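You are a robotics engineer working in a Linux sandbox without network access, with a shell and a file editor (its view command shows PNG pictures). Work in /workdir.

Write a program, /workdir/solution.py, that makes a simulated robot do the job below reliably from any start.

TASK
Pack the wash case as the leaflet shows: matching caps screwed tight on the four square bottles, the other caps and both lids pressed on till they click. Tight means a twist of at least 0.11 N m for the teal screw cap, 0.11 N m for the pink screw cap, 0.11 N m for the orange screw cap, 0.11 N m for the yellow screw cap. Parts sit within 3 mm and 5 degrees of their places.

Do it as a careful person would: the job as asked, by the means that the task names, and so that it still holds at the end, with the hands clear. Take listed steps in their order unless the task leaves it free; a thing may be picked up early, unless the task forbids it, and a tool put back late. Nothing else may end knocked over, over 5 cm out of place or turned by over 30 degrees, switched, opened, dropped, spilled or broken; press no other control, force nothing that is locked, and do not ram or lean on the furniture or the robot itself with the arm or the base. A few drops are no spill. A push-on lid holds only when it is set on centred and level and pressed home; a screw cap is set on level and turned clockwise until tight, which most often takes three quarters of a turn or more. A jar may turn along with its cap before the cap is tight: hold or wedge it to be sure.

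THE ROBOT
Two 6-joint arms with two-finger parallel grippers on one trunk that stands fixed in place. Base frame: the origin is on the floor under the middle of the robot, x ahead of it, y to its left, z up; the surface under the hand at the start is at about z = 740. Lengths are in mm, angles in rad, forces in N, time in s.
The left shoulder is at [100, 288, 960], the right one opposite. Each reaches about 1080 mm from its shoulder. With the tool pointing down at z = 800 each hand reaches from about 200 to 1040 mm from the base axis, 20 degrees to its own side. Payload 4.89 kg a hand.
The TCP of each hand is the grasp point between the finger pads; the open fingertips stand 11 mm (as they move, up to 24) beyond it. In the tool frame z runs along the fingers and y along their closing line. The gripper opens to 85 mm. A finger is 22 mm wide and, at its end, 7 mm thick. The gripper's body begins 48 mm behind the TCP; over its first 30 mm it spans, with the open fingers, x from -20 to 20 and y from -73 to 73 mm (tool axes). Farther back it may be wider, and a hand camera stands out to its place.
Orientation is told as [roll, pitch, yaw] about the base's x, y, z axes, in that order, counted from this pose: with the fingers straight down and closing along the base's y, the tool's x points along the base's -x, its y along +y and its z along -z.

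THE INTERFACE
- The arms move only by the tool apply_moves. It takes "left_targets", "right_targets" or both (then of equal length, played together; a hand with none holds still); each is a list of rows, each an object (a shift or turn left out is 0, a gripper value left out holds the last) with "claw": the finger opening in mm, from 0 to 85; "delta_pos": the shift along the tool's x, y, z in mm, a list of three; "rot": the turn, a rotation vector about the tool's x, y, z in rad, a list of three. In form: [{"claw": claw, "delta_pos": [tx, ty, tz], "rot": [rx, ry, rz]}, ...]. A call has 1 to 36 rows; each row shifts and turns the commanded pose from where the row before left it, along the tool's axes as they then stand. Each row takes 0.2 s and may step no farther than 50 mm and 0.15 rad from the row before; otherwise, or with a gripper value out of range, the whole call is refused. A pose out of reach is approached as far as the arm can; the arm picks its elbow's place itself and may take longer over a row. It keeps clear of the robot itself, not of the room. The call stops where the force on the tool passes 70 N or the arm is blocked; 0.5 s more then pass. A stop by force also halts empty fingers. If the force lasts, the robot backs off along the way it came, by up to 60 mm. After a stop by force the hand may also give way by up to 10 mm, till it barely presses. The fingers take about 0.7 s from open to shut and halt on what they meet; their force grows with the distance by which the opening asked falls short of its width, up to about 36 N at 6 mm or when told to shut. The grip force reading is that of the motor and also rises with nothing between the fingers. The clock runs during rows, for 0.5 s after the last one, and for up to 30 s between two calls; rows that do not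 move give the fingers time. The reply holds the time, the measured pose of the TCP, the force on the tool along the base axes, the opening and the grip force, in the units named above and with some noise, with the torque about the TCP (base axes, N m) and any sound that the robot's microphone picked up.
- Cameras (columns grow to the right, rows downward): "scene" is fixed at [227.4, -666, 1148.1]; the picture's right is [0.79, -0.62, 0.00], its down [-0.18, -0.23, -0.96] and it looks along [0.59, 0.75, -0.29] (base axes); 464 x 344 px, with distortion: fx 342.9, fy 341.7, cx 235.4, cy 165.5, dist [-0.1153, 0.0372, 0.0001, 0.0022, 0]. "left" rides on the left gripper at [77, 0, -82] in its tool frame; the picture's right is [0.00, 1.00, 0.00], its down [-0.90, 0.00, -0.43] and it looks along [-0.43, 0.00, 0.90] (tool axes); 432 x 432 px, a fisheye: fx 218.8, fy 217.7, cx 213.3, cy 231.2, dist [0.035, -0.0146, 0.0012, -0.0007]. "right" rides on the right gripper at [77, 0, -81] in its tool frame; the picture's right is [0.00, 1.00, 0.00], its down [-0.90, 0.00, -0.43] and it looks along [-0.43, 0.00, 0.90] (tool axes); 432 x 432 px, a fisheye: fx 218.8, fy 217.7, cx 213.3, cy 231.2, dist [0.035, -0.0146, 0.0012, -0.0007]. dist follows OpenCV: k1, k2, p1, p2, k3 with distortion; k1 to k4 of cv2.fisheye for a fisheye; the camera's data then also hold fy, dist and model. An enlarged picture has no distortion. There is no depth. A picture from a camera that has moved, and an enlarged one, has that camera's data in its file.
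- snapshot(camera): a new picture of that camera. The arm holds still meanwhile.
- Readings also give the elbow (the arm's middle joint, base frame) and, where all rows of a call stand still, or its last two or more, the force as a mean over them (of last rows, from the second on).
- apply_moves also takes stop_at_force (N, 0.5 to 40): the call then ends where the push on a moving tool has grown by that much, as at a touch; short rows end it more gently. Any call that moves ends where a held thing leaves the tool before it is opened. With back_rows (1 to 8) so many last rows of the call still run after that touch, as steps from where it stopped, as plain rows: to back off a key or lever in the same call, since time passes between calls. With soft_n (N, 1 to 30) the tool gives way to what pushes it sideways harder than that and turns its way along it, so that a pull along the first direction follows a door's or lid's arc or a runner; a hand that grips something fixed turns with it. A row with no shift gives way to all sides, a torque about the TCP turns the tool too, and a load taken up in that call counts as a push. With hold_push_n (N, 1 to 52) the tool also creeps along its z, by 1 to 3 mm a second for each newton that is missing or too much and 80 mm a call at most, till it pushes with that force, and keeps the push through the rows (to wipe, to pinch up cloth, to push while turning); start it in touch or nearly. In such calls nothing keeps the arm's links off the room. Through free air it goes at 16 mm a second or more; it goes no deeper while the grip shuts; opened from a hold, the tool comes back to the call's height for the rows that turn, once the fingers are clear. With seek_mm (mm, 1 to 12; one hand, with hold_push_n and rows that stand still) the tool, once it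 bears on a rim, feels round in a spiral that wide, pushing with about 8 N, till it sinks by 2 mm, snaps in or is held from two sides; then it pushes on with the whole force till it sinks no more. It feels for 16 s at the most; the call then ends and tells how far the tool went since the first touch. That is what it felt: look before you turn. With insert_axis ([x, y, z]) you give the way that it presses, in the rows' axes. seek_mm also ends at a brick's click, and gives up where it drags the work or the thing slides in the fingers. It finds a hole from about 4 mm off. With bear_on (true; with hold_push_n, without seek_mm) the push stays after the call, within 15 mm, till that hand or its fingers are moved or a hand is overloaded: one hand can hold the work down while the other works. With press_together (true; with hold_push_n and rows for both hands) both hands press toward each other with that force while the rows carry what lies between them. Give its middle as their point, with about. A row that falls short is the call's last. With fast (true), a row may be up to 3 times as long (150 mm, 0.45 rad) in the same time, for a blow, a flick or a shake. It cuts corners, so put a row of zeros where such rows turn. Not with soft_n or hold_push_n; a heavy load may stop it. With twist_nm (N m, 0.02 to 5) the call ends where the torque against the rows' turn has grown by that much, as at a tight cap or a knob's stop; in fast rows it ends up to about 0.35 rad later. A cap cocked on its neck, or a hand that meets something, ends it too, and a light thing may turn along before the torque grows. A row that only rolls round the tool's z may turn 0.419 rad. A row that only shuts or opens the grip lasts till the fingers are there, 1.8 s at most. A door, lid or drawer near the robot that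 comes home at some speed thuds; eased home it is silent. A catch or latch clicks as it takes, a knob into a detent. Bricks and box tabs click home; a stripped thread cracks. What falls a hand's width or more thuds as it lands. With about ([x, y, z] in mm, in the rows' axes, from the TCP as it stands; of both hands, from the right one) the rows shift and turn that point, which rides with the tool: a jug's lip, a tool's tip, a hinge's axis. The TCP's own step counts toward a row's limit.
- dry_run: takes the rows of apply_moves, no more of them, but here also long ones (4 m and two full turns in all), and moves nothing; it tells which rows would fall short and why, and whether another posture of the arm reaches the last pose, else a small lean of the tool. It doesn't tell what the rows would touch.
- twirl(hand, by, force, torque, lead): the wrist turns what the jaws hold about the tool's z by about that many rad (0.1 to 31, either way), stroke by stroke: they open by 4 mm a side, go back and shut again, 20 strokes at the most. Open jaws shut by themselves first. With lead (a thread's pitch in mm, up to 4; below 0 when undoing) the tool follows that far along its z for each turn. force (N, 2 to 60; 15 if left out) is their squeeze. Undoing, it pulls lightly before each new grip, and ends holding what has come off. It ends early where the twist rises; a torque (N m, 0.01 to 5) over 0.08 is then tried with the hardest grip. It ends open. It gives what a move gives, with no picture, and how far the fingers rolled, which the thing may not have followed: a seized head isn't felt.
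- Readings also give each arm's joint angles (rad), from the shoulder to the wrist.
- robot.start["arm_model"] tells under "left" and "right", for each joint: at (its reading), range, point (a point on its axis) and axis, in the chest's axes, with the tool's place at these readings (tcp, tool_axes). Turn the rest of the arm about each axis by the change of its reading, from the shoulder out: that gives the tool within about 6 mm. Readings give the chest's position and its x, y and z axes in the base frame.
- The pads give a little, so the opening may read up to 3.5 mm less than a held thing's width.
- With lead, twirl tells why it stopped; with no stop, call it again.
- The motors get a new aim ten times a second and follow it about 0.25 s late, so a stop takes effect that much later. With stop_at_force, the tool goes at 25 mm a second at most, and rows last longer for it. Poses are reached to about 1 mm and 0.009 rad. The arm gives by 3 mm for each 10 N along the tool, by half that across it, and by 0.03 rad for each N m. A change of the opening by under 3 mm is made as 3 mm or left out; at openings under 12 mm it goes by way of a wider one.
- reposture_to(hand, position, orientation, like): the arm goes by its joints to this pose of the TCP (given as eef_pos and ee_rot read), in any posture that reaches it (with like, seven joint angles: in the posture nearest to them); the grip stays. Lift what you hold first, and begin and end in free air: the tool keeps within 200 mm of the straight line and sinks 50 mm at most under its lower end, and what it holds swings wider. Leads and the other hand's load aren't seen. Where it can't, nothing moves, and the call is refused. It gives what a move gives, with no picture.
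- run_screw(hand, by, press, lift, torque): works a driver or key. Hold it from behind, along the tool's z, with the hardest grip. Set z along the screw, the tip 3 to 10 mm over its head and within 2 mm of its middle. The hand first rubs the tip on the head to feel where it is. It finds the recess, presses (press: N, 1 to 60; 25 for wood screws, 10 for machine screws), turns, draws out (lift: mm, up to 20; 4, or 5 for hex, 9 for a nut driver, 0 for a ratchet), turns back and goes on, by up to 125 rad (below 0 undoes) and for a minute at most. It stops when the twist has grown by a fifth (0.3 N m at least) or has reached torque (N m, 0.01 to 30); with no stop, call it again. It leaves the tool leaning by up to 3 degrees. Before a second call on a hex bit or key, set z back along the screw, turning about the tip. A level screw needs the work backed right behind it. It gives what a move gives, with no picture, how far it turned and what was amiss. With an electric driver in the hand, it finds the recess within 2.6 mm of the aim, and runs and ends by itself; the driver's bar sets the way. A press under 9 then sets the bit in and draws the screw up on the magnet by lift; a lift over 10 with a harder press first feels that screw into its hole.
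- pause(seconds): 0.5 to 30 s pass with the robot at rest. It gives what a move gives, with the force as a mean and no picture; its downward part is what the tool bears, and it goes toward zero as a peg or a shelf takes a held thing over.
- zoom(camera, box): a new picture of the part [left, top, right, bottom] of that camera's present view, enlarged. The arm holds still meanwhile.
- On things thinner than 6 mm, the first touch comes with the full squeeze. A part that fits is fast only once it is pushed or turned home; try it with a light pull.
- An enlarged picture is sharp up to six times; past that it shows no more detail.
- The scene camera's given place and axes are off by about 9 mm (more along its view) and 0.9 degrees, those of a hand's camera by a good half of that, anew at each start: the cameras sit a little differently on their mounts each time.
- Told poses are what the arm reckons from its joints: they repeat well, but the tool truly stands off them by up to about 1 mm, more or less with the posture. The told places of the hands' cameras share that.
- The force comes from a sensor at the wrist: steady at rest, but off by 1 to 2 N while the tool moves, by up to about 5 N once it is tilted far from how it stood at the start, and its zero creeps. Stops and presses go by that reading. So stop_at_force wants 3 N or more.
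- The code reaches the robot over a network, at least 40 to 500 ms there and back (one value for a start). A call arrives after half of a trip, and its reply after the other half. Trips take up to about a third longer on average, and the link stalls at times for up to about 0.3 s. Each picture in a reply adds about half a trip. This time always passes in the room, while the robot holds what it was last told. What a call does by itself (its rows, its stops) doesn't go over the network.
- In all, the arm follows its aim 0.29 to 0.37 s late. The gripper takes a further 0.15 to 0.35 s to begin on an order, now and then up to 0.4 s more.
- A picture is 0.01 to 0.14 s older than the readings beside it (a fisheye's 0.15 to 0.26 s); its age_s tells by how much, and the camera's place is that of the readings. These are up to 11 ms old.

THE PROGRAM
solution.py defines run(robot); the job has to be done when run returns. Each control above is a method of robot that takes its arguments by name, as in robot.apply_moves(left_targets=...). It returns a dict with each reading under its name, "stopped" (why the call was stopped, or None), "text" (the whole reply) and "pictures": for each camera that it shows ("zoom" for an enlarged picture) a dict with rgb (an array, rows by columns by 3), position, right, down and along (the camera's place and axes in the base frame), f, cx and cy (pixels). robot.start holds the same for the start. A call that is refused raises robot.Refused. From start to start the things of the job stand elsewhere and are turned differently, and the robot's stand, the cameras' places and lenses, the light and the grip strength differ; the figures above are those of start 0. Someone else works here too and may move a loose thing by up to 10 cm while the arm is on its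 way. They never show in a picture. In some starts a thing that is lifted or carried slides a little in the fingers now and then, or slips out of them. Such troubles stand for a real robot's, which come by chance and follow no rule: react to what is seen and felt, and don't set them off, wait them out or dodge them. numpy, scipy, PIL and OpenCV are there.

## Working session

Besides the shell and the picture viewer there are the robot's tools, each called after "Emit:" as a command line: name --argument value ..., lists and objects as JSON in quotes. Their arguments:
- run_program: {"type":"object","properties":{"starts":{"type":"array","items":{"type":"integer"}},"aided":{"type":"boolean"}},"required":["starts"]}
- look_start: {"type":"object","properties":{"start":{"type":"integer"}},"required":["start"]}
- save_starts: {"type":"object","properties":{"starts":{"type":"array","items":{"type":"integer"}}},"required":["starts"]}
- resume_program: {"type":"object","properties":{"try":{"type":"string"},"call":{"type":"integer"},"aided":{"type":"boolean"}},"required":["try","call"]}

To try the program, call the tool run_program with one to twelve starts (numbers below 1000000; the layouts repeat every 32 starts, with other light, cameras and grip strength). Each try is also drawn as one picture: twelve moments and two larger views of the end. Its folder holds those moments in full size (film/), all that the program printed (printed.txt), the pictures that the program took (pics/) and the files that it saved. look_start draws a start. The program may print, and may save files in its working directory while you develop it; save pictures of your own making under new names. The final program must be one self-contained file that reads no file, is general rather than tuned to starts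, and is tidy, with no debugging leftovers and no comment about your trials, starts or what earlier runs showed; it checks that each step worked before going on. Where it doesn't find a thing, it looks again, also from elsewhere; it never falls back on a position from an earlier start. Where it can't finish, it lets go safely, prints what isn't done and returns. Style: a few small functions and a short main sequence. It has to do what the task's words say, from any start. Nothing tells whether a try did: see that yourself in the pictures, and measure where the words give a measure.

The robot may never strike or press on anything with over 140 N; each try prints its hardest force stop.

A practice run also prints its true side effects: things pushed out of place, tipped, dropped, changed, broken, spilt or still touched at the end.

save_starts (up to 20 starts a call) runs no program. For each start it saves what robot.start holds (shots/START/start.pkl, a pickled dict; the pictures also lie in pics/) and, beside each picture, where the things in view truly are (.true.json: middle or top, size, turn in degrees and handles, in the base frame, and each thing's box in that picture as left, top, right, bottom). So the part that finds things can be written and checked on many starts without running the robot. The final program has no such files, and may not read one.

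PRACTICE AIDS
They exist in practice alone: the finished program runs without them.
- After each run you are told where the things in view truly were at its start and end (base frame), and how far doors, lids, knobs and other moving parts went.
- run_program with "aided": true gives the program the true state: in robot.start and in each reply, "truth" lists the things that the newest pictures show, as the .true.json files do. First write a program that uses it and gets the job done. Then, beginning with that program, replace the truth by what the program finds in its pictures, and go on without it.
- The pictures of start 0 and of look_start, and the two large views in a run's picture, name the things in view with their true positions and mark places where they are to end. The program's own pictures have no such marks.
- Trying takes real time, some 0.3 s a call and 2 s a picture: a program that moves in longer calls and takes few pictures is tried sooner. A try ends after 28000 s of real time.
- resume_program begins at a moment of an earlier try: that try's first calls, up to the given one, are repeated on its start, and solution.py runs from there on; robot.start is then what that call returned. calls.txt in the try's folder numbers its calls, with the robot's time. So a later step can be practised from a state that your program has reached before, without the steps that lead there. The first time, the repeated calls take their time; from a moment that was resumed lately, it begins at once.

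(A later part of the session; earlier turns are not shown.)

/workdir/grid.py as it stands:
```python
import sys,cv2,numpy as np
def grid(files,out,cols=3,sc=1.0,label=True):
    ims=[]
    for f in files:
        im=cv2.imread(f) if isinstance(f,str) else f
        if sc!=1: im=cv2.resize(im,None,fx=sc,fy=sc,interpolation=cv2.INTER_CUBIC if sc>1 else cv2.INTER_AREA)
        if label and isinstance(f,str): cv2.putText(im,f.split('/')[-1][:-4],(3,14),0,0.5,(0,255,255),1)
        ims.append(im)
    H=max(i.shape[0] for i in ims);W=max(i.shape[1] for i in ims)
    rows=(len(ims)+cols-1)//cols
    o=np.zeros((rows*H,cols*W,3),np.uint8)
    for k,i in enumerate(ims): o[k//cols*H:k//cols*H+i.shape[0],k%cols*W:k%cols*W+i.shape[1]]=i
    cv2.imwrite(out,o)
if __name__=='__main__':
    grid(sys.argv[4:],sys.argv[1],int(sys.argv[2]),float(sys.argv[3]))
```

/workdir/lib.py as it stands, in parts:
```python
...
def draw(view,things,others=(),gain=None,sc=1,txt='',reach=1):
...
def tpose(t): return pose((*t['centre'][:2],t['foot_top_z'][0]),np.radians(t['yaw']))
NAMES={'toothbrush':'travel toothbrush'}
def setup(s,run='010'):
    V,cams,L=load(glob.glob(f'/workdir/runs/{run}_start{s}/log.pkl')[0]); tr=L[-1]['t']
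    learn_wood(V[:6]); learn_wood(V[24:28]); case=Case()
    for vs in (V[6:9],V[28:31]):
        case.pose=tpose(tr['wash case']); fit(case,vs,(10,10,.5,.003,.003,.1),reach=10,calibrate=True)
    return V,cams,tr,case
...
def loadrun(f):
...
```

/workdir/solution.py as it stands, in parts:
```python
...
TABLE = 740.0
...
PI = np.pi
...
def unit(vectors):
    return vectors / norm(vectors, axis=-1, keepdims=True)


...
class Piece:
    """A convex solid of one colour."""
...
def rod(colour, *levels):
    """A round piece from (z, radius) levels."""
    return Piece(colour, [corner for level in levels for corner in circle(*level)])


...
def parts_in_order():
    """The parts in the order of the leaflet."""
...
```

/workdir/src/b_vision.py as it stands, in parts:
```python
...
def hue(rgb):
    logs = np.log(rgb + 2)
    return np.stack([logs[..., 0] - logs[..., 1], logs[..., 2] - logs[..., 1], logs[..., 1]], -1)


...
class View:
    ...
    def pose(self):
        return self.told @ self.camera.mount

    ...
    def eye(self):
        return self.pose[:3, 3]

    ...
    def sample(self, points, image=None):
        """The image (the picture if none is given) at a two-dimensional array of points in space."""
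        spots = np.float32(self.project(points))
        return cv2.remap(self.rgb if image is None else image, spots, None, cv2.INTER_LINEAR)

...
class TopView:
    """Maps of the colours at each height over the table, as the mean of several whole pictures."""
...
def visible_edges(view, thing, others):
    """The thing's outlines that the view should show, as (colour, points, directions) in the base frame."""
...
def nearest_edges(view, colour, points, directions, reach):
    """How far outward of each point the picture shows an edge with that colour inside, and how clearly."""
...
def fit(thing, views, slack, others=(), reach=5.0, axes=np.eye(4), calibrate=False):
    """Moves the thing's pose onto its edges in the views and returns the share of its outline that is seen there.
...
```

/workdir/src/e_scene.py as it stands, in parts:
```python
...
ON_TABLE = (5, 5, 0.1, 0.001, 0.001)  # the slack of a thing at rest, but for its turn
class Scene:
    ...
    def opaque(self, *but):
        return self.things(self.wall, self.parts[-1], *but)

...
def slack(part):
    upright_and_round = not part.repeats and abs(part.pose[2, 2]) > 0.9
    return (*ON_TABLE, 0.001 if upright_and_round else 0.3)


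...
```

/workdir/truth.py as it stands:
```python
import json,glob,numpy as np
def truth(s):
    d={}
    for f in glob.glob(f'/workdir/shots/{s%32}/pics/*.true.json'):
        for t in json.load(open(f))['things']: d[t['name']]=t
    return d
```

```bash
cd /workdir && cat src/e_scene.py src/y_debug.py lib.py fake.py
```

```text
# ---------------------------------------------------------------- knowing where things are

SURVEY = {'left': [(560, 370), (800, 370), (800, 180), (560, 180), (560, -20), (800, -20)],
          'right': [(560, -220), (800, -220), (800, -20), (560, -20)]}
ON_TABLE = (5, 5, 0.1, 0.001, 0.001)  # the slack of a thing at rest, but for its turn


class Scene:
    """The arms, and every thing where it was last seen."""

    def __init__(self, robot):
        self.arms = {side: Arm(robot, side) for side in SIDES}
        self.case, self.leaflet, self.parts = Case(), leaflet(), parts_in_order()
        self.table = Thing('table', [box(None, (200, -900, -50), (1400, 900, 0))])
        self.wall = Thing('wall', [box(None, (-200, 0, -50), (1400, 300, 900))])
        self.table.pose, self.wall.pose = pose((0, 0, TABLE)), pose((0, 570, TABLE))

    def things(self, *but):
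        return [thing for thing in (self.case, self.leaflet, self.wall, *self.parts)
                if thing.pose is not None and thing not in but]

    def opaque(self, *but):
        return self.things(self.wall, self.parts[-1], *but)

    def follow_case(self):
        for part in self.parts:
            if part.packed:
                part.pose = self.case.pose @ part.place

    def use(self, side):
        """The arm on that side, with the other one out of its way."""
        for arm in self.arms.values():
            if arm.side != side and norm(arm.pose - arm.rest) > 20:
                self.travel(arm, arm.rest, 85)
        return self.arms[side]

    def travel(self, arm, goal, opening=None):
        start = overhead(arm.pose, arm.carried()) if arm.pose[2, 3] < SAFE + 24 and not arm.load else arm.pose
        way = route(arm.side, start, goal, opening or arm.opening, self.things(arm.load), arm.carried())
        if norm(way[0] - arm.pose) > 1 and opening:
            arm.move(way.pop(0))
        arm.move(*way, opening=opening)


def sweep(scene, side, spots):
    """Whole pictures from above the spots, with the camera turned outward."""
    arm, views = scene.use(side), []
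    for spot in spots:
        scene.travel(arm, pose((*spot, 950), -SIDES[side] * PI / 2) @ DOWN, 85)
        views.append(arm.snapshot())
    return views


def find_case(scene, top):
    case = scene.case
    yaws = np.arange(72) * PI / 36
    if case.pose is not None:
        yaws = yaws[np.cos(yaws - np.arctan2(case.pose[1, 0], case.pose[0, 0])) > 0.3]
    score, case.pose = next(top.candidates(case, np.eye(4), yaws, True), (0, case.pose))
    scene.follow_case()
    if score < 0.2 or fit(case, top.views, (*ON_TABLE, 0.1), [p for p in scene.parts if p.packed], 10) < 0.25:
        raise Trouble('the case is not to be seen')
    scene.follow_case()


def calibrate(scene, side):
    """Learns how the arm's camera is mounted from pictures of the case taken from three sides."""
    arm, case, views = scene.use(side), scene.case, []
    shoulder = np.array([60, 420 * SIDES[side]])
    spot = shoulder + (case.centre[:2] - shoulder) * min(1, 850 / norm(case.centre[:2] - shoulder))
    for yaw in np.array([-1, 0, 1]) * SIDES[side] * PI / 2:
        scene.travel(arm, pose((*spot, 890), yaw) @ DOWN, 85)
        views.append(arm.zoom(moved(case.pose, case.corners)))
    if fit(case, views, (10, 10, 0.3, 0.002, 0.002, 0.1), reach=12, calibrate=True) < 0.6:
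        raise Trouble(f'the {side} camera could not be calibrated')


def rests(part, fallen):
    """(rest, yaws) for the ways in which the part may be found."""
    ways = [(resting(part, (0, 0, 1)), np.arange(0, 2 * PI / part.repeats, PI / 12) if part.repeats else [0])]
    if fallen or 'tube' in part.name:
        ways += [(resting(part, up), np.arange(24) * PI / 12) for up in [(1, 0, 0), (0, 1, 0)][:1 + (part.repeats == 2)]]
    return ways


def slack(part):
    upright_and_round = not part.repeats and abs(part.pose[2, 2]) > 0.9
    return (*ON_TABLE, 0.001 if upright_and_round else 0.3)


def sightings(scene, top, part, allowed, fallen):
    """(merit, part, pose) for the likeliest places of the part."""
    found = []
    for rest, yaws in rests(part, fallen):
        for _, (score, part.pose) in zip(range(4), top.candidates(part, rest, yaws, allowed)):
            if score < 0.45 * max([merit for merit, *_ in found], default=0) - 0.35:
                break
            views = sorted(top.views, key=lambda view: norm(view.eye - part.centre))[:4]
            found.append((score + fit(part, views, slack(part), [scene.case]), part, part.pose))
    part.pose = None
    return found


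def find_parts(scene, top, fallen):
    """Gives each loose part the best of its sightings that no likelier one stands on."""
    lid, (x, y, _) = scene.parts[-1], top.ground(0).transpose(2, 0, 1)
    loose = [part for part in scene.parts[:-1] if not part.packed]
    for part in loose:
        part.pose = None
    merit, _, lid.pose = max(sightings(scene, top, lid, y < 100, False), key=lambda s: s[0], default=(0, lid, None))
    allowed = top.tabletop() & ~top.footprint(scene.things(), 6)
    found = [sighting for part in loose for sighting in sightings(scene, top, part, allowed, fallen)]
    beyond = -400 if lid.pose is None else lid.centre[1] - 70  # what lies past the lid belongs to another job
    for merit, part, place in sorted(found, key=lambda s: 0.7 * (s[2][1, 3] < beyond) - s[0]):
        centre = moved(place, part.middle)
        free = all(other.pose is None or norm((other.centre - centre)[:2]) > 20 for other in loose)
        if part.pose is None and merit > 0.5 and free:
            part.pose = place


def survey(scene, fallen=False):
    """Looks over the whole table and finds the wall, the case, the leaflet and every loose part."""
    first = scene.case.pose is None
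    right, left = sweep(scene, 'right', SURVEY['right']), sweep(scene, 'left', SURVEY['left'][::-1])
    edge, seen = table_edge(left[-2:])
    if edge is None:
        scene.wall.pose[1, 3] = seen
        left += sweep(scene, 'left', [(x, seen - 200) for x in (560, 800)])
        edge, seen = table_edge(left[-2:])
    scene.wall.pose[1, 3] = edge or seen
    if first:
        learn_wood(left)
        learn_wood(right)
        find_case(scene, TopView(left + right))
        calibrate(scene, 'left')
        calibrate(scene, 'right')
    top = TopView(left + right)
    if not first:
        find_case(scene, top)
    x, y, _ = top.ground(0).transpose(2, 0, 1)
    _, scene.leaflet.pose = next(top.candidates(scene.leaflet, np.eye(4), (-0.1, 0, 0.1), (x > 800) & (y > -250)), (0, None))
    find_parts(scene, top, fallen)


# ================================================================ DEBUG (not in the final program)
import pickle, time, traceback
LOG = []
T0 = time.time()
_view = Arm.view
def _logged_view(self, picture):
    view = _view(self, picture)
    LOG.append(dict(tag=TAG[0], hand=self.side, pic=picture, pose=(self.pose[:3, 3], self.pose[:3, :3]), width=self.opening,
                    mount=self.camera.mount.copy(), wood=self.camera.wood.copy(), grip=self.grip, load=self.load and self.load.name))
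    view.entry = LOG[-1]
    return view
Arm.view = _logged_view
TAG = ['start']
def dump(scene, robot):
    pickle.dump(LOG + [dict(tag='end', poses={t.name: t.pose for t in scene.things()}, t={t['name']: t for t in robot.start.get('truth', [])},
                            cams={s: (a.camera.mount, a.camera.wood) for s, a in scene.arms.items()})], open('log.pkl', 'wb'))
np.set_printoptions(suppress=True, precision=2, linewidth=200)
import pickle,glob,time
for _f in sorted(glob.glob('/workdir/src/[a-e]_*.py')): exec(compile(open(_f).read(),_f,'exec'))
from grid import grid
from truth import truth
np.set_printoptions(suppress=True,precision=3,linewidth=170)
def load(f,cams=None):
    L=pickle.load(open(f,'rb')); cams=cams or dict(left=Camera(),right=Camera()); V=[]
    for e in L:
        if e.get('hand') in cams:
            T=np.eye(4); T[:3,3],T[:3,:3]=e['pose']; v=View(e['pic'],cams[e['hand']],T,e['width']); v.tag=e['tag']; v.hand=e['hand']; V.append(v)
        else: V.append(None)
    return V,cams,L
def draw(view,things,others=(),gain=None,sc=1,txt='',reach=1):
    im=view.rgb[:,:,::-1]; im=np.clip(im*(gain or 130/np.median(im[...,1])),0,255).astype(np.uint8)
    im=cv2.resize(im,None,fx=sc,fy=sc,interpolation=cv2.INTER_CUBIC)
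    for t in things:
        for c,p,d in visible_edges(view,t,[o for o in others if o is not t]):
            o,m,cl,px=nearest_edges(view,c,p,d,reach)
            for q,k,mm in zip((view.project(p)+.5)*sc-.5,cl,m): cv2.circle(im,tuple(np.int32(q*16)),8,(0,255,0) if k>.5 and abs(mm)<.4+px else (0,0,255),-1,cv2.LINE_AA,4)
    cv2.putText(im,txt,(3,14),0,0.5,(0,255,255),1)
    return im
def yaw_of(T): return np.degrees(np.arctan2(T[1,0],T[0,0]))
def tpose(t): return pose((*t['centre'][:2],t['foot_top_z'][0]),np.radians(t['yaw']))
NAMES={'toothbrush':'travel toothbrush'}
def setup(s,run='010'):
    V,cams,L=load(glob.glob(f'/workdir/runs/{run}_start{s}/log.pkl')[0]); tr=L[-1]['t']
    learn_wood(V[:6]); learn_wood(V[24:28]); case=Case()
    for vs in (V[6:9],V[28:31]):
        case.pose=tpose(tr['wash case']); fit(case,vs,(10,10,.5,.003,.003,.1),reach=10,calibrate=True)
    return V,cams,tr,case
class FS(Scene):
    def __init__(s):
        s.case, s.leaflet, s.parts = Case(), leaflet(), parts_in_order()
        s.wall = Thing('wall', [box(None, (-200, 0, -50), (1400, 300, 900))]); s.wall.pose=pose((0, 590, TABLE))
        s.table = Thing('table', [box(None, (200, -900, -50), (1400, 900, 0))]); s.table.pose=pose((0, 0, TABLE))
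def loadrun(f):
    V,cams,L=load(f if f.endswith('pkl') else glob.glob(f'/workdir/runs/{f}/log.pkl')[0]); E=L[-1]
    for h in cams: cams[h].mount,cams[h].wood=E['cams'][h]
    for v,e in zip(V,L):
        if v: v.e=e
    sc=FS()
    for t in (sc.case,sc.leaflet,sc.wall,*sc.parts): t.pose=E['poses'].get(t.name)
    return [v for v in V if v],sc,E
# kinematic stand-in that hands back stored pictures, to catch plain bugs
import pickle,numpy as np
from scipy.spatial.transform import Rotation as Rot
D=np.diag([-1.,1,-1])
class Fake:
    class Refused(Exception): pass
    def __init__(s,log,start):
        s.start=pickle.load(open(f'/workdir/shots/{start%32}/start.pkl','rb')); s.L=[e for e in pickle.load(open(log,'rb')) if e.get('hand') in('left','right')]
        s.p={h:(np.array(s.start[h+'_eef_pos']),Rot.from_euler('xyz',s.start[h+'_ee_rot']).as_matrix()@D) for h in('left','right')}; s.w=dict(left=85,right=85); s.n=0
    def rep(s):
        r=dict(stopped=None,text=''); s.n+=1
        for h,(p,R) in s.p.items(): r.update({h+'_eef_pos':p,h+'_ee_rot':Rot.from_matrix(R@D).as_euler('xyz'),h+'_width':s.w[h],h+'_contact_force':[0,0,0],h+'_moment':[0,0,0]})
        return r
    def apply_moves(s,left_targets=None,right_targets=None,**k):
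        h='left' if left_targets else 'right'; rows=left_targets or right_targets; assert 1<=len(rows)<=36
        for r in rows:
            p,R=s.p[h]; d=np.array(r.get('delta_pos',[0,0,0])); w=np.array(r.get('rot',[0,0,0])); assert np.linalg.norm(d)<=50 and np.linalg.norm(w)<=.15,r
            s.p[h]=(p+R@d,R@Rot.from_rotvec(w).as_matrix()); s.w[h]=r.get('claw',s.w[h])
        return s.rep()
    def pic(s,h,fish):
        p,R=s.p[h]; return min([e for e in s.L if e['hand']==h and (e['pic'].get('model')=='fisheye')==fish],key=lambda e:np.linalg.norm(e['pose'][0]-p)+100*np.linalg.norm(e['pose'][1]-R))['pic']
    def snapshot(s,camera): return dict(stopped=None,pictures={camera:s.pic(camera,True)})
    def zoom(s,camera,box): return dict(stopped=None,pictures={'zoom':s.pic(camera,False)})
if __name__=='__main__':
    import sys,os; exec(open('/workdir/solution.py').read()); os.chdir('/tmp'); f=Fake('/workdir/runs/010_start36/log.pkl',36); run(f); print(f.n,'calls')
```

```bash
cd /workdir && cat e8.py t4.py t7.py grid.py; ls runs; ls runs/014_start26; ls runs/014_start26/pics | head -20
```

```text
def run(robot):
    scene = Scene(robot)
    try:
        TAG[0]='survey'; survey(scene)
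        print('survey', time.time()-T0, scene.wall.pose[1,3])
        for part in scene.parts:
            print(part.name, None if part.pose is None else part.centre)
            if part.colour in ('pink','orange','yellow'): continue
            TAG[0]=part.name
            side='right' if part is scene.parts[-1] else 'left'
            arm=scene.use(side)
            for yaw in (-2.2,-1.1,0,1.1,2.2):
                tool=pose((*part.centre[:2],900 if part is scene.parts[-1] else 860),yaw,-0.45)@DOWN@pose((0,0,-30))
                tool=pose(part.centre,yaw,-0.35)@DOWN@pose((0,0,-105))
                if np.isfinite(effort(side,tool[None],85,scene.things()))[0] and room(side,tool[None],85,scene.things())[0]>10:
                    scene.travel(arm,tool,85)
                    arm.zoom(moved(part.pose,part.corners)+(0,0,0))
                    if part is scene.parts[-1]: arm.zoom(moved(part.pose,part.pieces[0].corners))
    except Exception: traceback.print_exc()
    dump(scene, robot); print(time.time()-T0)
from lib import *
import cProfile,pstats
class FS(Scene):
    def __init__(s):
        s.case, s.leaflet, s.parts = Case(), leaflet(), parts_in_order()
        s.wall = Thing('wall', [box(None, (-200, 0, -50), (1400, 300, 900))]); s.wall.pose=pose((0, 590, TABLE))
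_s=sightings
def sightings(scene,top,part,allowed,fallen):
    f=_s(scene,top,part,allowed,fallen)
    if part.colour in ('white',) or 'spray b' in part.name: print('      ',part.name,[(round(float(m),2),p[:2,3].astype(int).tolist()) for m,_,p in f])
    return f
import lib; lib.sightings=sightings
pr=cProfile.Profile()
for s in (2,9,10,36,45,61):
    V,cams,tr,case=setup(s); t0=time.time(); sc=FS(); sc.case=case; pr.enable()
    S=V[:6]+V[24:28]; top=TopView(S); x,y,_=top.ground(0).transpose(2,0,1)
    _, sc.leaflet.pose = next(top.candidates(sc.leaflet, np.eye(4), (-0.1, 0, 0.1), (x > 800) & (y > -250)), (0, None))
    find_parts(sc,top,False); pr.disable()
    print(s,'%.1fs'%(time.time()-t0),sc.leaflet.pose[:2,3],[(p.name,None if p.pose is None else round(float(norm(p.pose[:2,3]-tr[NAMES.get(p.name,p.name)]['centre'][:2])),1)) for p in sc.parts if NAMES.get(p.name,p.name) in tr and (p.pose is None or p.pale or norm(p.pose[:2,3]-tr[NAMES.get(p.name,p.name)]['centre'][:2])>3)])

from lib import *
ims=[]
for nm in ('cream pot','white pot lid'):
  for s in (2,9,10,36,45,61):
    V,cams,tr,case=setup(s); P={NAMES.get(p.name,p.name):p for p in parts_in_order()}
    v=[v for v in V if v and v.tag==nm][0]; p=P[nm]; p.pose=tpose(tr[nm])
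    q=fit(p,[v],(3,3,.1,.001,.001,.001),reach=4); c=v.project(p.centre).astype(int).clip(108,324)
    im=draw(v,[p],sc=1)[c[1]-108:c[1]+108,c[0]-108:c[0]+108]; im=cv2.resize(im,None,fx=1.3,fy=1.3); cv2.putText(im,'%d q%.2f'%(s,q),(3,14),0,.5,(0,255,255)); ims.append(im)
grid(ims,'v/a.png',6)
import sys,cv2,numpy as np
def grid(files,out,cols=3,sc=1.0,label=True):
    ims=[]
    for f in files:
        im=cv2.imread(f) if isinstance(f,str) else f
        if sc!=1: im=cv2.resize(im,None,fx=sc,fy=sc,interpolation=cv2.INTER_CUBIC if sc>1 else cv2.INTER_AREA)
        if label and isinstance(f,str): cv2.putText(im,f.split('/')[-1][:-4],(3,14),0,0.5,(0,255,255),1)
        ims.append(im)
    H=max(i.shape[0] for i in ims);W=max(i.shape[1] for i in ims)
    rows=(len(ims)+cols-1)//cols
    o=np.zeros((rows*H,cols*W,3),np.uint8)
    for k,i in enumerate(ims): o[k//cols*H:k//cols*H+i.shape[0],k%cols*W:k%cols*W+i.shape[1]]=i
    cv2.imwrite(out,o)
if __name__=='__main__':
    grid(sys.argv[4:],sys.argv[1],int(sys.argv[2]),float(sys.argv[3]))
002_start1
004_start0
005_start26
006_start26
007_start26
008_start26
009_start26
010_start10
010_start2
010_start36
010_start45
010_start61
010_start9
011_start26
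012_start26
012_start31
013_start26
013_start31
014_start26
calls.txt
film
film.png
log.pkl
pics
printed.txt
solution.py
000_left.json
000_left.png
000_right.json
000_right.png
000_scene.json
000_scene.png
004_right.json
004_right.png
006_right.json
006_right.png
009_right.json
009_right.png
011_right.json
011_right.png
015_left.json
015_left.png
018_left.json
018_left.png
020_left.json
020_left.png
```

View /workdir/start0/pics/000_scene.png

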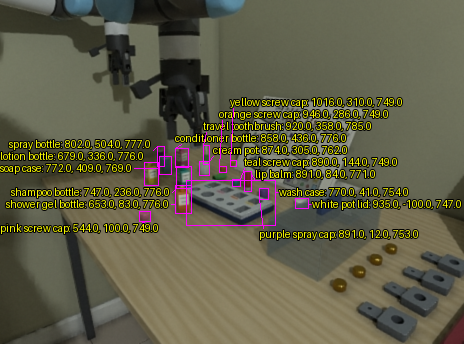

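```bash
cd /workdir && cat > t10.py <<'E'
from lib import *
V,sc,E=loadrun('014_start26')
ims=[]
for nm in ('white pot lid','green tube cap','soap case'):
    p=[q for q in sc.parts if q.name==nm][0]
    vs=[v for v in V if v.tag==nm]
    q=fit(p,vs,slack(p),sc.opaque(p),reach=5); print(nm,len(vs),q,p.centre)
    for v in vs[:3]: ims.append(draw(v,[p],sc.opaque(p)))
grid(ims,'v/a.png',3)
E
python3 t10.py
```

```text
white pot lid 4 0.4217270968799689 [789.247  97.77  747.411]
green tube cap 5 0.978399116239907 [577.335 142.288 751.66 ]
soap case 3 0.45929332689034014 [583.33  403.814 768.912]
```

View /workdir/v/a.png

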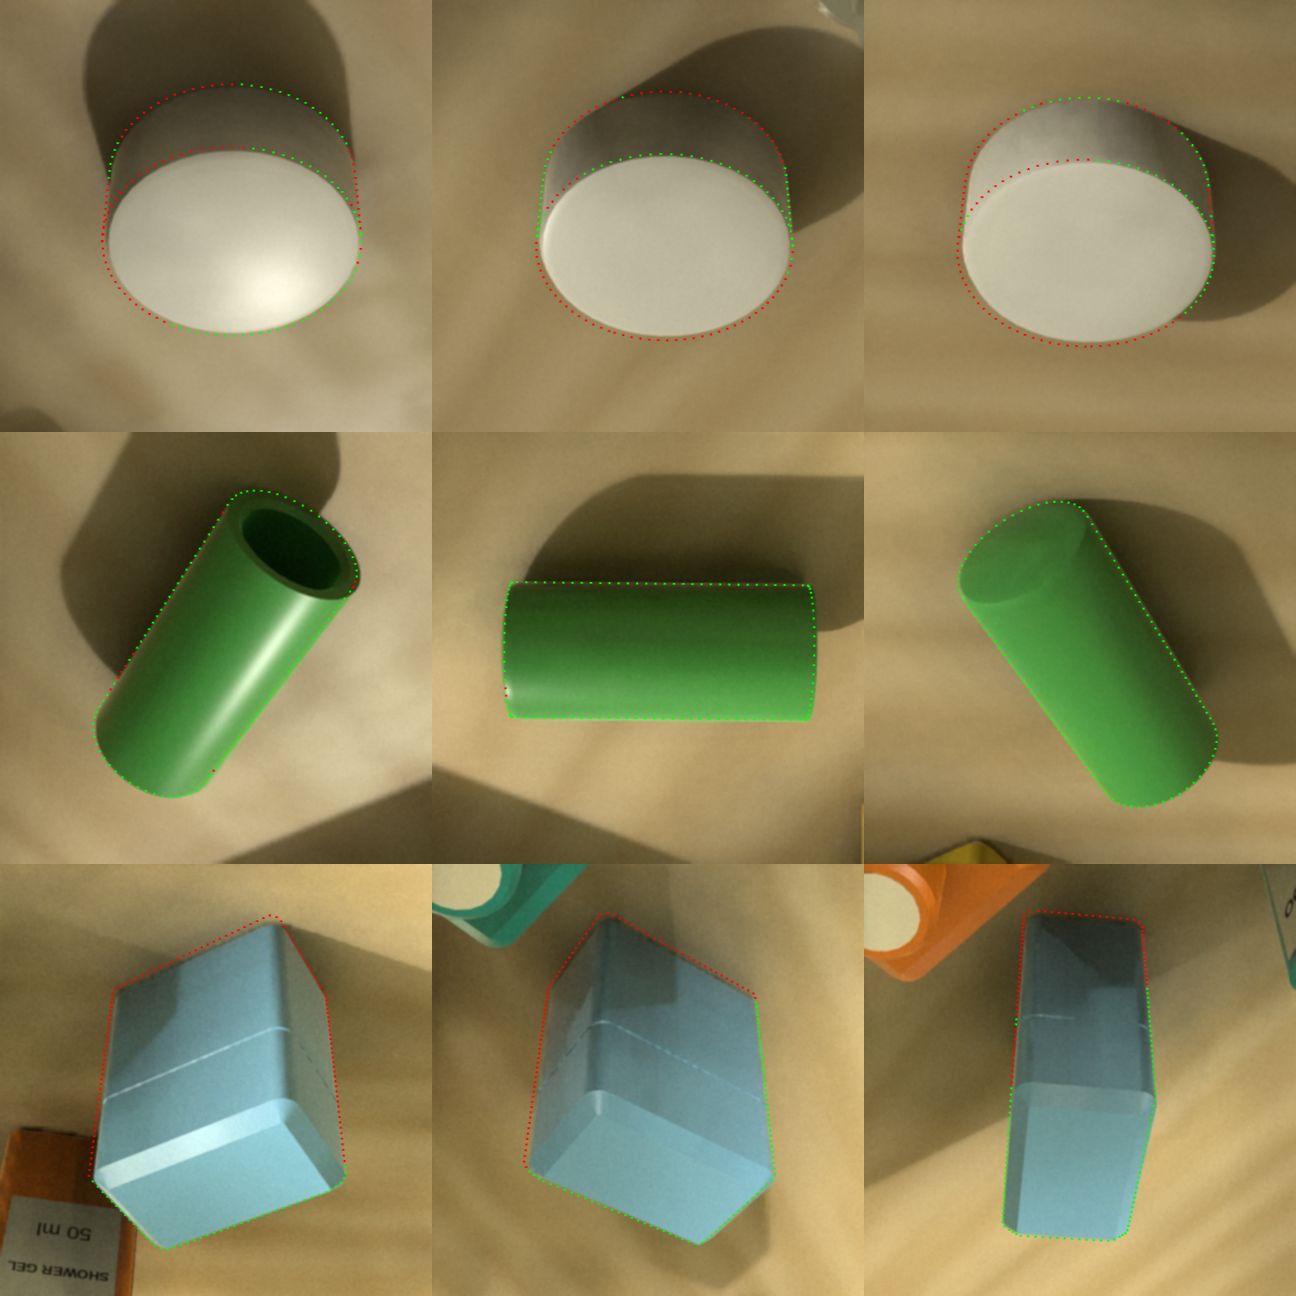

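```bash
cd /workdir && cat > dims.py <<'E'
from lib import *
import sys
from scipy.optimize import minimize
def blk(colour,*levels):
    def ring(z,x,y,r):
        return [((x-r)*sx+r*np.cos(a),(y-r)*sy+r*np.sin(a),z) for k,(sx,sy) in enumerate(((1,1),(-1,1),(-1,-1),(1,-1))) for a in k*PI/2+np.linspace(0,PI/2,4)]
    return Piece(colour,[c for l in levels for c in ring(*l)])
MODELS={
 'white pot lid':(lambda a:[rod('white',(0,a[0]),(a[1]-a[2],a[0]),(a[1],a[0]-a[2]))],[19.8,15,0.5]),
 'soap case':(lambda a:[blk('blue',(0,a[0]-a[4],a[1]-a[4],max(a[3]-a[4],.2)),(a[4],a[0],a[1],a[3]),(a[2]-a[5],a[0],a[1],a[3]),(a[2],a[0]-a[6],a[1]-a[6],max(a[3]-a[6],.2)))],[13,21,58,3,1.5,3,2]),
 'green tube cap':(lambda a:[rod('green',(0,a[0]),(a[1],a[0]))],[11,48]),
 'teal screw cap':(lambda a:[rod('teal',(0,a[0]),(a[1]-a[2],a[0]),(a[1],a[0]-a[2]))],[13,18,.5]),
 'purple spray cap':(lambda a:[rod('purple',(0,a[0]),(a[1]-a[2],a[0]),(a[1],a[0]-a[2]))],[14,26,.5]),
 'lip balm':(lambda a:[rod('red',(a[3],a[0]),(a[1]-a[2],a[0]),(a[1],a[0]-a[2])),rod(None,(0,9.5),(a[3],9.5))],[9.5,62,.5,10]),
 'shampoo bottle':(lambda a:[blk('teal',(0,a[0]-a[5],a[0]-a[5],max(a[1]-a[5],.2)),(a[5],a[0],a[0],a[1]),(a[2],a[0],a[0],a[1]),(a[3],a[4],a[4],a[1])),rod('teal',(a[3],a[6]),(a[7],a[6])),rod('white',(a[7],a[8]),(a[7]+.2,a[8]))],[17,3,56,60,14,1,8,72,6.2]),
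 'toothbrush':(lambda a:[rod('green',(0,a[0]),(a[1],a[0])),rod('green',(a[1],a[2]),(a[3],a[2])),rod(None,(53,5),(90,5))],[11,46,8,53]),
 'spray bottle':(lambda a:[rod('purple',(0,a[0]),(a[1]-a[2],a[0]),(a[1],a[0]-a[2])),rod(None,(53,10.5),(63,10.5)),rod('white',(63,a[3]),(a[4],a[3]))],[14,53.5,.5,6,75]),
}
def cost(part,groups,make,a):
    part.pieces=make(a); tot=n=0
    for P,vs,oth in groups:
        part.pose=P.copy()
        for v in vs:
            for c,p,d in visible_edges(v,part,oth):
                o,m,cl,px=nearest_edges(v,c,p,d,1.5); tot+=(cl*np.log(1+(m/.3)**2)).sum(); n+=cl.sum()
    return tot/n
def solve(part,groups,make,a):
    a=np.array(a,float)
    for it in range(3):
        part.pieces=make(a)
        for g in groups:
            part.pose=g[0]; q=fit(part,g[1],(*ON_TABLE[:2],1 if 'tube' in part.name else .1,*slack(part)[3:]),g[2],reach=3); g[0]=part.pose
        for k in range(len(a)):
            xs=np.array([-.8,-.4,-.2,0,.2,.4,.8])/(1+it*.5); xs=xs[a[k]+xs>0.02]
            cs=[cost(part,groups,make,a+np.eye(len(a))[k]*x) for x in xs]; a[k]+=xs[np.argmin(cs)]
    print(part.name,a.round(2),'cost %.2f q %.2f'%(min(cs),q),part.pose[:3,3]); return a
if __name__=='__main__':
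    V,sc,E=loadrun('014_start26')
    for nm,(make,a) in MODELS.items():
        p=[q for q in sc.parts if q.name==nm][0]
        solve(p,[[p.pose,[v for v in V if v.tag==nm],sc.opaque(p)]],make,a)
E
time python3 dims.py
```

```text
white pot lid [19.5 14.8  0.2] cost 0.47 q 0.74 [789.18   97.94  739.892]
soap case [12.8  20.67 58.    2.8   2.4   2.07  2.73] cost 0.21 q 0.62 [583.053 404.069 740.019]
green tube cap [11.  48.3] cost 0.42 q 0.98 [598.919 152.946 751.961]
teal screw cap [12.5 18.2  0.4] cost 0.97 q 0.53 [727.947 127.659 739.921]
purple spray cap [13.8  25.7   0.37] cost 0.26 q 0.74 [836.557 -42.813 739.836]
lip balm [ 9.3  61.9   0.7  11.73] cost 0.22 q 0.97 [750.775 425.266 740.068]
shampoo bottle [16.67  3.07 56.8  59.77 13.9   1.67  7.5  72.73  6.3 ] cost 0.72 q 0.50 [570.889 327.481 740.113]
toothbrush [10.6  46.53  7.8  52.8 ] cost 0.51 q 0.95 [701.483 261.199 740.173]
spray bottle [13.67 54.43  0.5   5.83 74.53] cost 0.87 q 0.44 [770.326 180.625 740.115]
real	0m26.538s
user	0m25.932s
sys	0m0.304s
```

```bash
cd /workdir && cat > t11.py <<'E'
from lib import *
ims=[]
for s in (2,9,10,36,45,61):
    V,cams,tr,case=setup(s); P={NAMES.get(p.name,p.name):p for p in parts_in_order()}
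    nm='cream pot'
    v=[v for v in V if v and v.tag==nm][0]; p=P[nm]; p.pose=tpose(tr[nm])
    ims.append(draw(v,[p]))
print(tr['cream pot'],tr['white pot lid'])
grid(ims,'v/a.png',3)
E
python3 t11.py
```

```text
{'name': 'cream pot', 'centre': [668.0, 117.0, 762.0], 'size': [38.0, 38.0, 44.0], 'yaw': -6.0, 'tilt': 0, 'foot_top_z': [740.0, 784.0]} {'name': 'white pot lid', 'centre': [767.0, 10.0, 747.0], 'size': [40.0, 40.0, 15.0], 'yaw': 4.0, 'tilt': 0, 'foot_top_z': [740.0, 755.0]}
```

View /workdir/v/a.png

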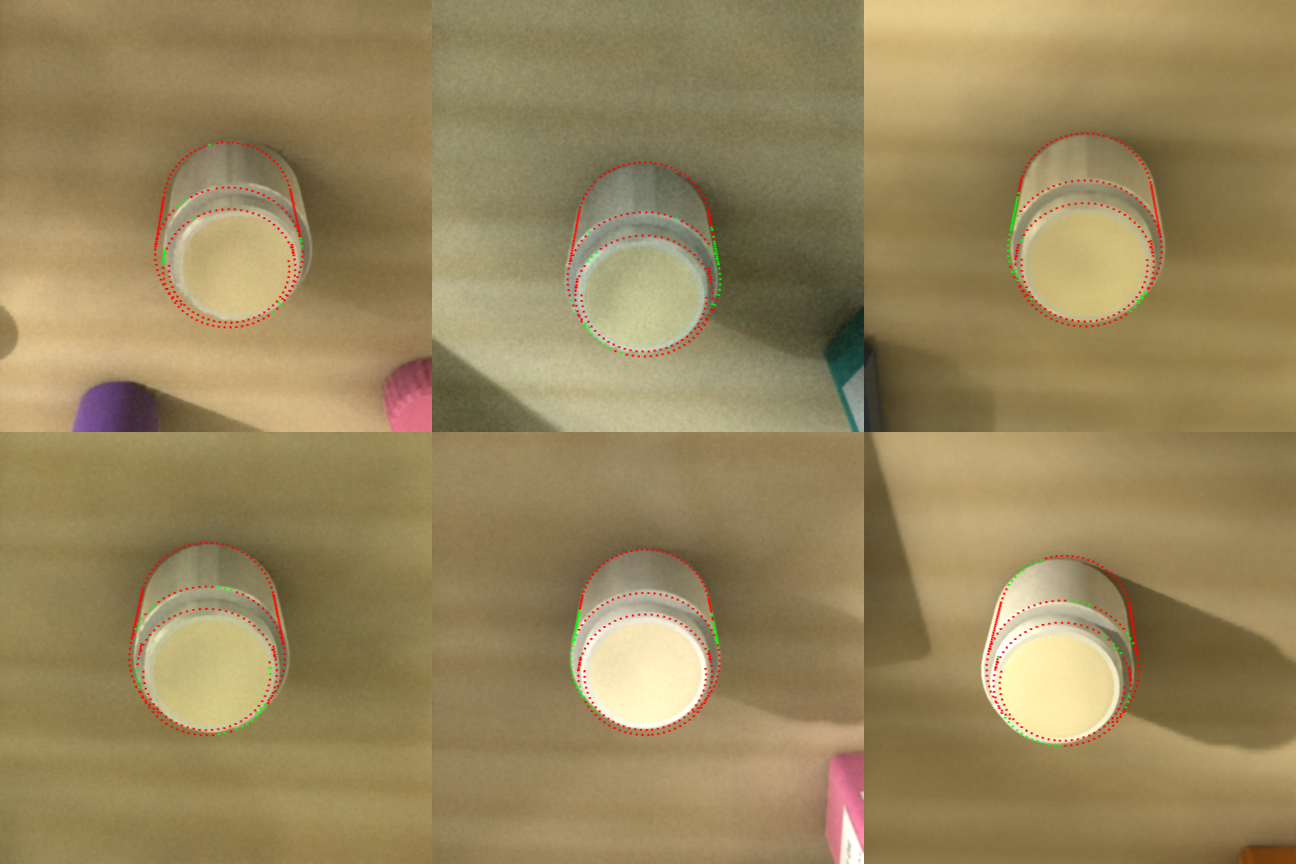

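```bash
cd /workdir && cat > t12.py <<'E'
from lib import *
def rings(top,z,radius):
    cell=2; xs,ys=np.arange(300,1240,cell),np.arange(-560,680,cell)
    points=np.stack(np.broadcast_arrays(xs[:,None],ys,TABLE+z),-1); total=0; weights=0.02
    for view,mask in zip(top.views,top.masks):
        image=hue(view.sample(points))*np.float32((1,1,.4))
        slope=cv2.Sobel(image,-1,0,1,scale=1/8)+1j*cv2.Sobel(image,-1,1,0,scale=1/8)
        twice=(slope**2).sum(-1)
        weight=view.sample(points,mask)*unit(view.eye-points)[...,2]**3
        total,weights=total+weight*twice/(abs(twice)+0.012**2),weights+weight
    spots=np.arange(-12,13)*cell; spots=spots[:,None]+1j*spots
    kernel=np.exp(-(abs(spots)-radius)**2/2-2j*np.angle(spots)); kernel/=abs(kernel).sum()
    field=total/weights
    return (cv2.filter2D(field.real,-1,kernel.real)-cv2.filter2D(field.imag,-1,kernel.imag))
def sets():
    for s in (2,9,10,36,45,61):
        V,cams,tr,case=setup(s); yield s,V[:6]+V[24:28],tr
    V,sc,E=loadrun('014_start26'); yield 26,[v for v in V if v.tag=='survey' and v.picture.get('model')=='fisheye'],{t['name']:t for t in truth(26)} if isinstance(truth(26),list) else truth(26)
ims=[]
for s,S,tr in sets():
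    top=TopView(S)
    for nm,rs in (('cream pot',[(44,15),(36,18.5)]),('white pot lid',[(15,19.5)])):
        t0=time.time(); R=np.mean([rings(top,*r) for r in rs],0); out=[]
        if s in (26,10) and nm=='cream pot': ims.append(cv2.cvtColor(np.uint8(np.clip(R*400,0,255))[::-1,::-1].copy(),cv2.COLOR_GRAY2BGR))
        for k in range(5):
            i,j=np.unravel_index(R.argmax(),R.shape); p=np.array([300+2*i,-560+2*j]); n=min(tr,key=lambda n:norm(tr[n]['centre'][:2]-p)); d=norm(tr[n]['centre'][:2]-p)
            out.append('%.2f %s'%(R[i,j],n[:9]+' %d'%d if d<25 else p)); R[max(i-10,0):i+10,max(j-10,0):j+10]=0
        print(s,nm,'%.1fs'%(time.time()-t0),' | '.join(out))
grid(ims,'v/a.png',2)
E
python3 t12.py
```

```text
2 cream pot 1.1s 0.79 cream pot 2 | 0.67 [ 884 -426] | 0.66 [ 828 -424] | 0.53 [ 774 -424] | 0.47 lotion bo 4
2 white pot lid 0.5s 0.87 white pot 0 | 0.66 yellow sc 7 | 0.66 [ 896 -434] | 0.65 pink scre 5 | 0.64 [ 832 -436]
9 cream pot 1.0s 0.74 cream pot 1 | 0.64 [ 796 -426] | 0.59 [ 596 -426] | 0.50 shower ge 1 | 0.44 [572 -40]
9 white pot lid 0.5s 0.87 white pot 2 | 0.64 [ 602 -438] | 0.63 [ 666 -436] | 0.62 purple sp 3 | 0.61 orange sc 3
10 cream pot 1.0s 0.72 [ 596 -424] | 0.71 cream pot 2 | 0.65 [ 796 -424] | 0.54 [ 654 -426] | 0.53 lotion bo 5
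10 white pot lid 0.5s 0.92 white pot 0 | 0.66 [ 602 -438] | 0.63 lotion bo 7 | 0.63 yellow sc 4 | 0.60 orange sc 4
36 cream pot 1.0s 0.83 cream pot 1 | 0.70 [ 886 -428] | 0.68 [ 830 -426] | 0.58 [ 774 -424] | 0.41 [ 686 -422]
36 white pot lid 0.5s 0.89 white pot 0 | 0.71 [ 896 -438] | 0.69 [ 836 -436] | 0.67 pink scre 2 | 0.65 teal scre 3
45 cream pot 1.0s 0.86 cream pot 2 | 0.68 [ 874 -402] | 0.58 [ 800 -402] | 0.54 shower ge 6 | 0.51 shampoo b 2
45 white pot lid 0.5s 0.94 white pot 1 | 0.69 [ 654 -338] | 0.66 [ 716 -336] | 0.66 pink scre 1 | 0.66 [ 882 -412]
61 cream pot 1.0s 0.72 cream pot 1 | 0.62 [ 798 -426] | 0.59 [ 596 -426] | 0.48 [518 -78] | 0.47 lotion bo 2
61 white pot lid 0.5s 0.92 white pot 2 | 0.71 pink scre 3 | 0.68 [ 666 -436] | 0.66 [ 728 -438] | 0.66 purple sp 2
26 cream pot 1.0s 0.67 [ 828 -448] | 0.65 [ 580 -448] | 0.61 cream pot 1 | 0.60 [ 752 -450] | 0.50 [ 798 -380]
26 white pot lid 0.5s 0.91 white pot 2 | 0.77 [ 666 -388] | 0.71 [ 602 -388] | 0.69 pink scre 3 | 0.68 [ 728 -390]
```

```bash
cd /workdir && cat > dims2.py <<'E'
from dims import *
S={s:setup(s) for s in (2,9,10,36,45,61)}
P={p.name:p for p in parts_in_order()}
M=dict(MODELS)
M['cream pot']=(lambda a:[rod('white',(0,a[0]),(a[1],a[0])),rod('white',(a[1],a[2]),(a[3],a[2])),rod('wood',(a[3],a[4]),(a[3]+.1,a[4]))],[18.6,35.5,15.5,44,13.8])
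for nm in ('cream pot','white pot lid','teal screw cap','purple spray cap','soap case','shampoo bottle','spray bottle'):
    G=[[tpose(tr[NAMES.get(nm,nm)]),[v for v in V if v and v.tag==NAMES.get(nm,nm)][:1],[]] for V,cams,tr,case in S.values()]
    if not G[0][1]: print('no',nm); continue
    solve(P[nm],G,*M[nm])
    if nm=='cream pot':
        ims=[]
        for g in G: P[nm].pose=g[0]; ims.append(draw(g[1][0],[P[nm]])[108:324+20,108:324+20])
        grid(ims,'v/a.png',3,1.6)
E
python3 dims2.py
```

```text
cream pot [19.07 35.33 15.7  43.8  13.9 ] cost 0.59 q 0.67 [668.538 115.648 740.005]
white pot lid [19.6 15.2  0.3] cost 0.32 q 0.68 [766.149   8.459 739.995]
teal screw cap [12.8 18.2  0.5] cost 0.67 q 0.64 [523.564 234.51  739.996]
purple spray cap [13.67 26.23  0.5 ] cost 0.32 q 0.81 [ 727.585 -138.511  739.978]
soap case [13.   21.   58.    3.3   1.77  3.    2.67] cost 0.13 q 0.43 [631.274 287.616 740.008]
shampoo bottle [17.    3.53 56.2  60.13 13.87  1.1   7.8  71.8   6.  ] cost 0.62 q 0.39 [697.14  304.972 739.981]
spray bottle [13.77 54.23  0.5   5.67 74.47] cost 0.55 q 0.57 [675.237 479.156 739.979]
```

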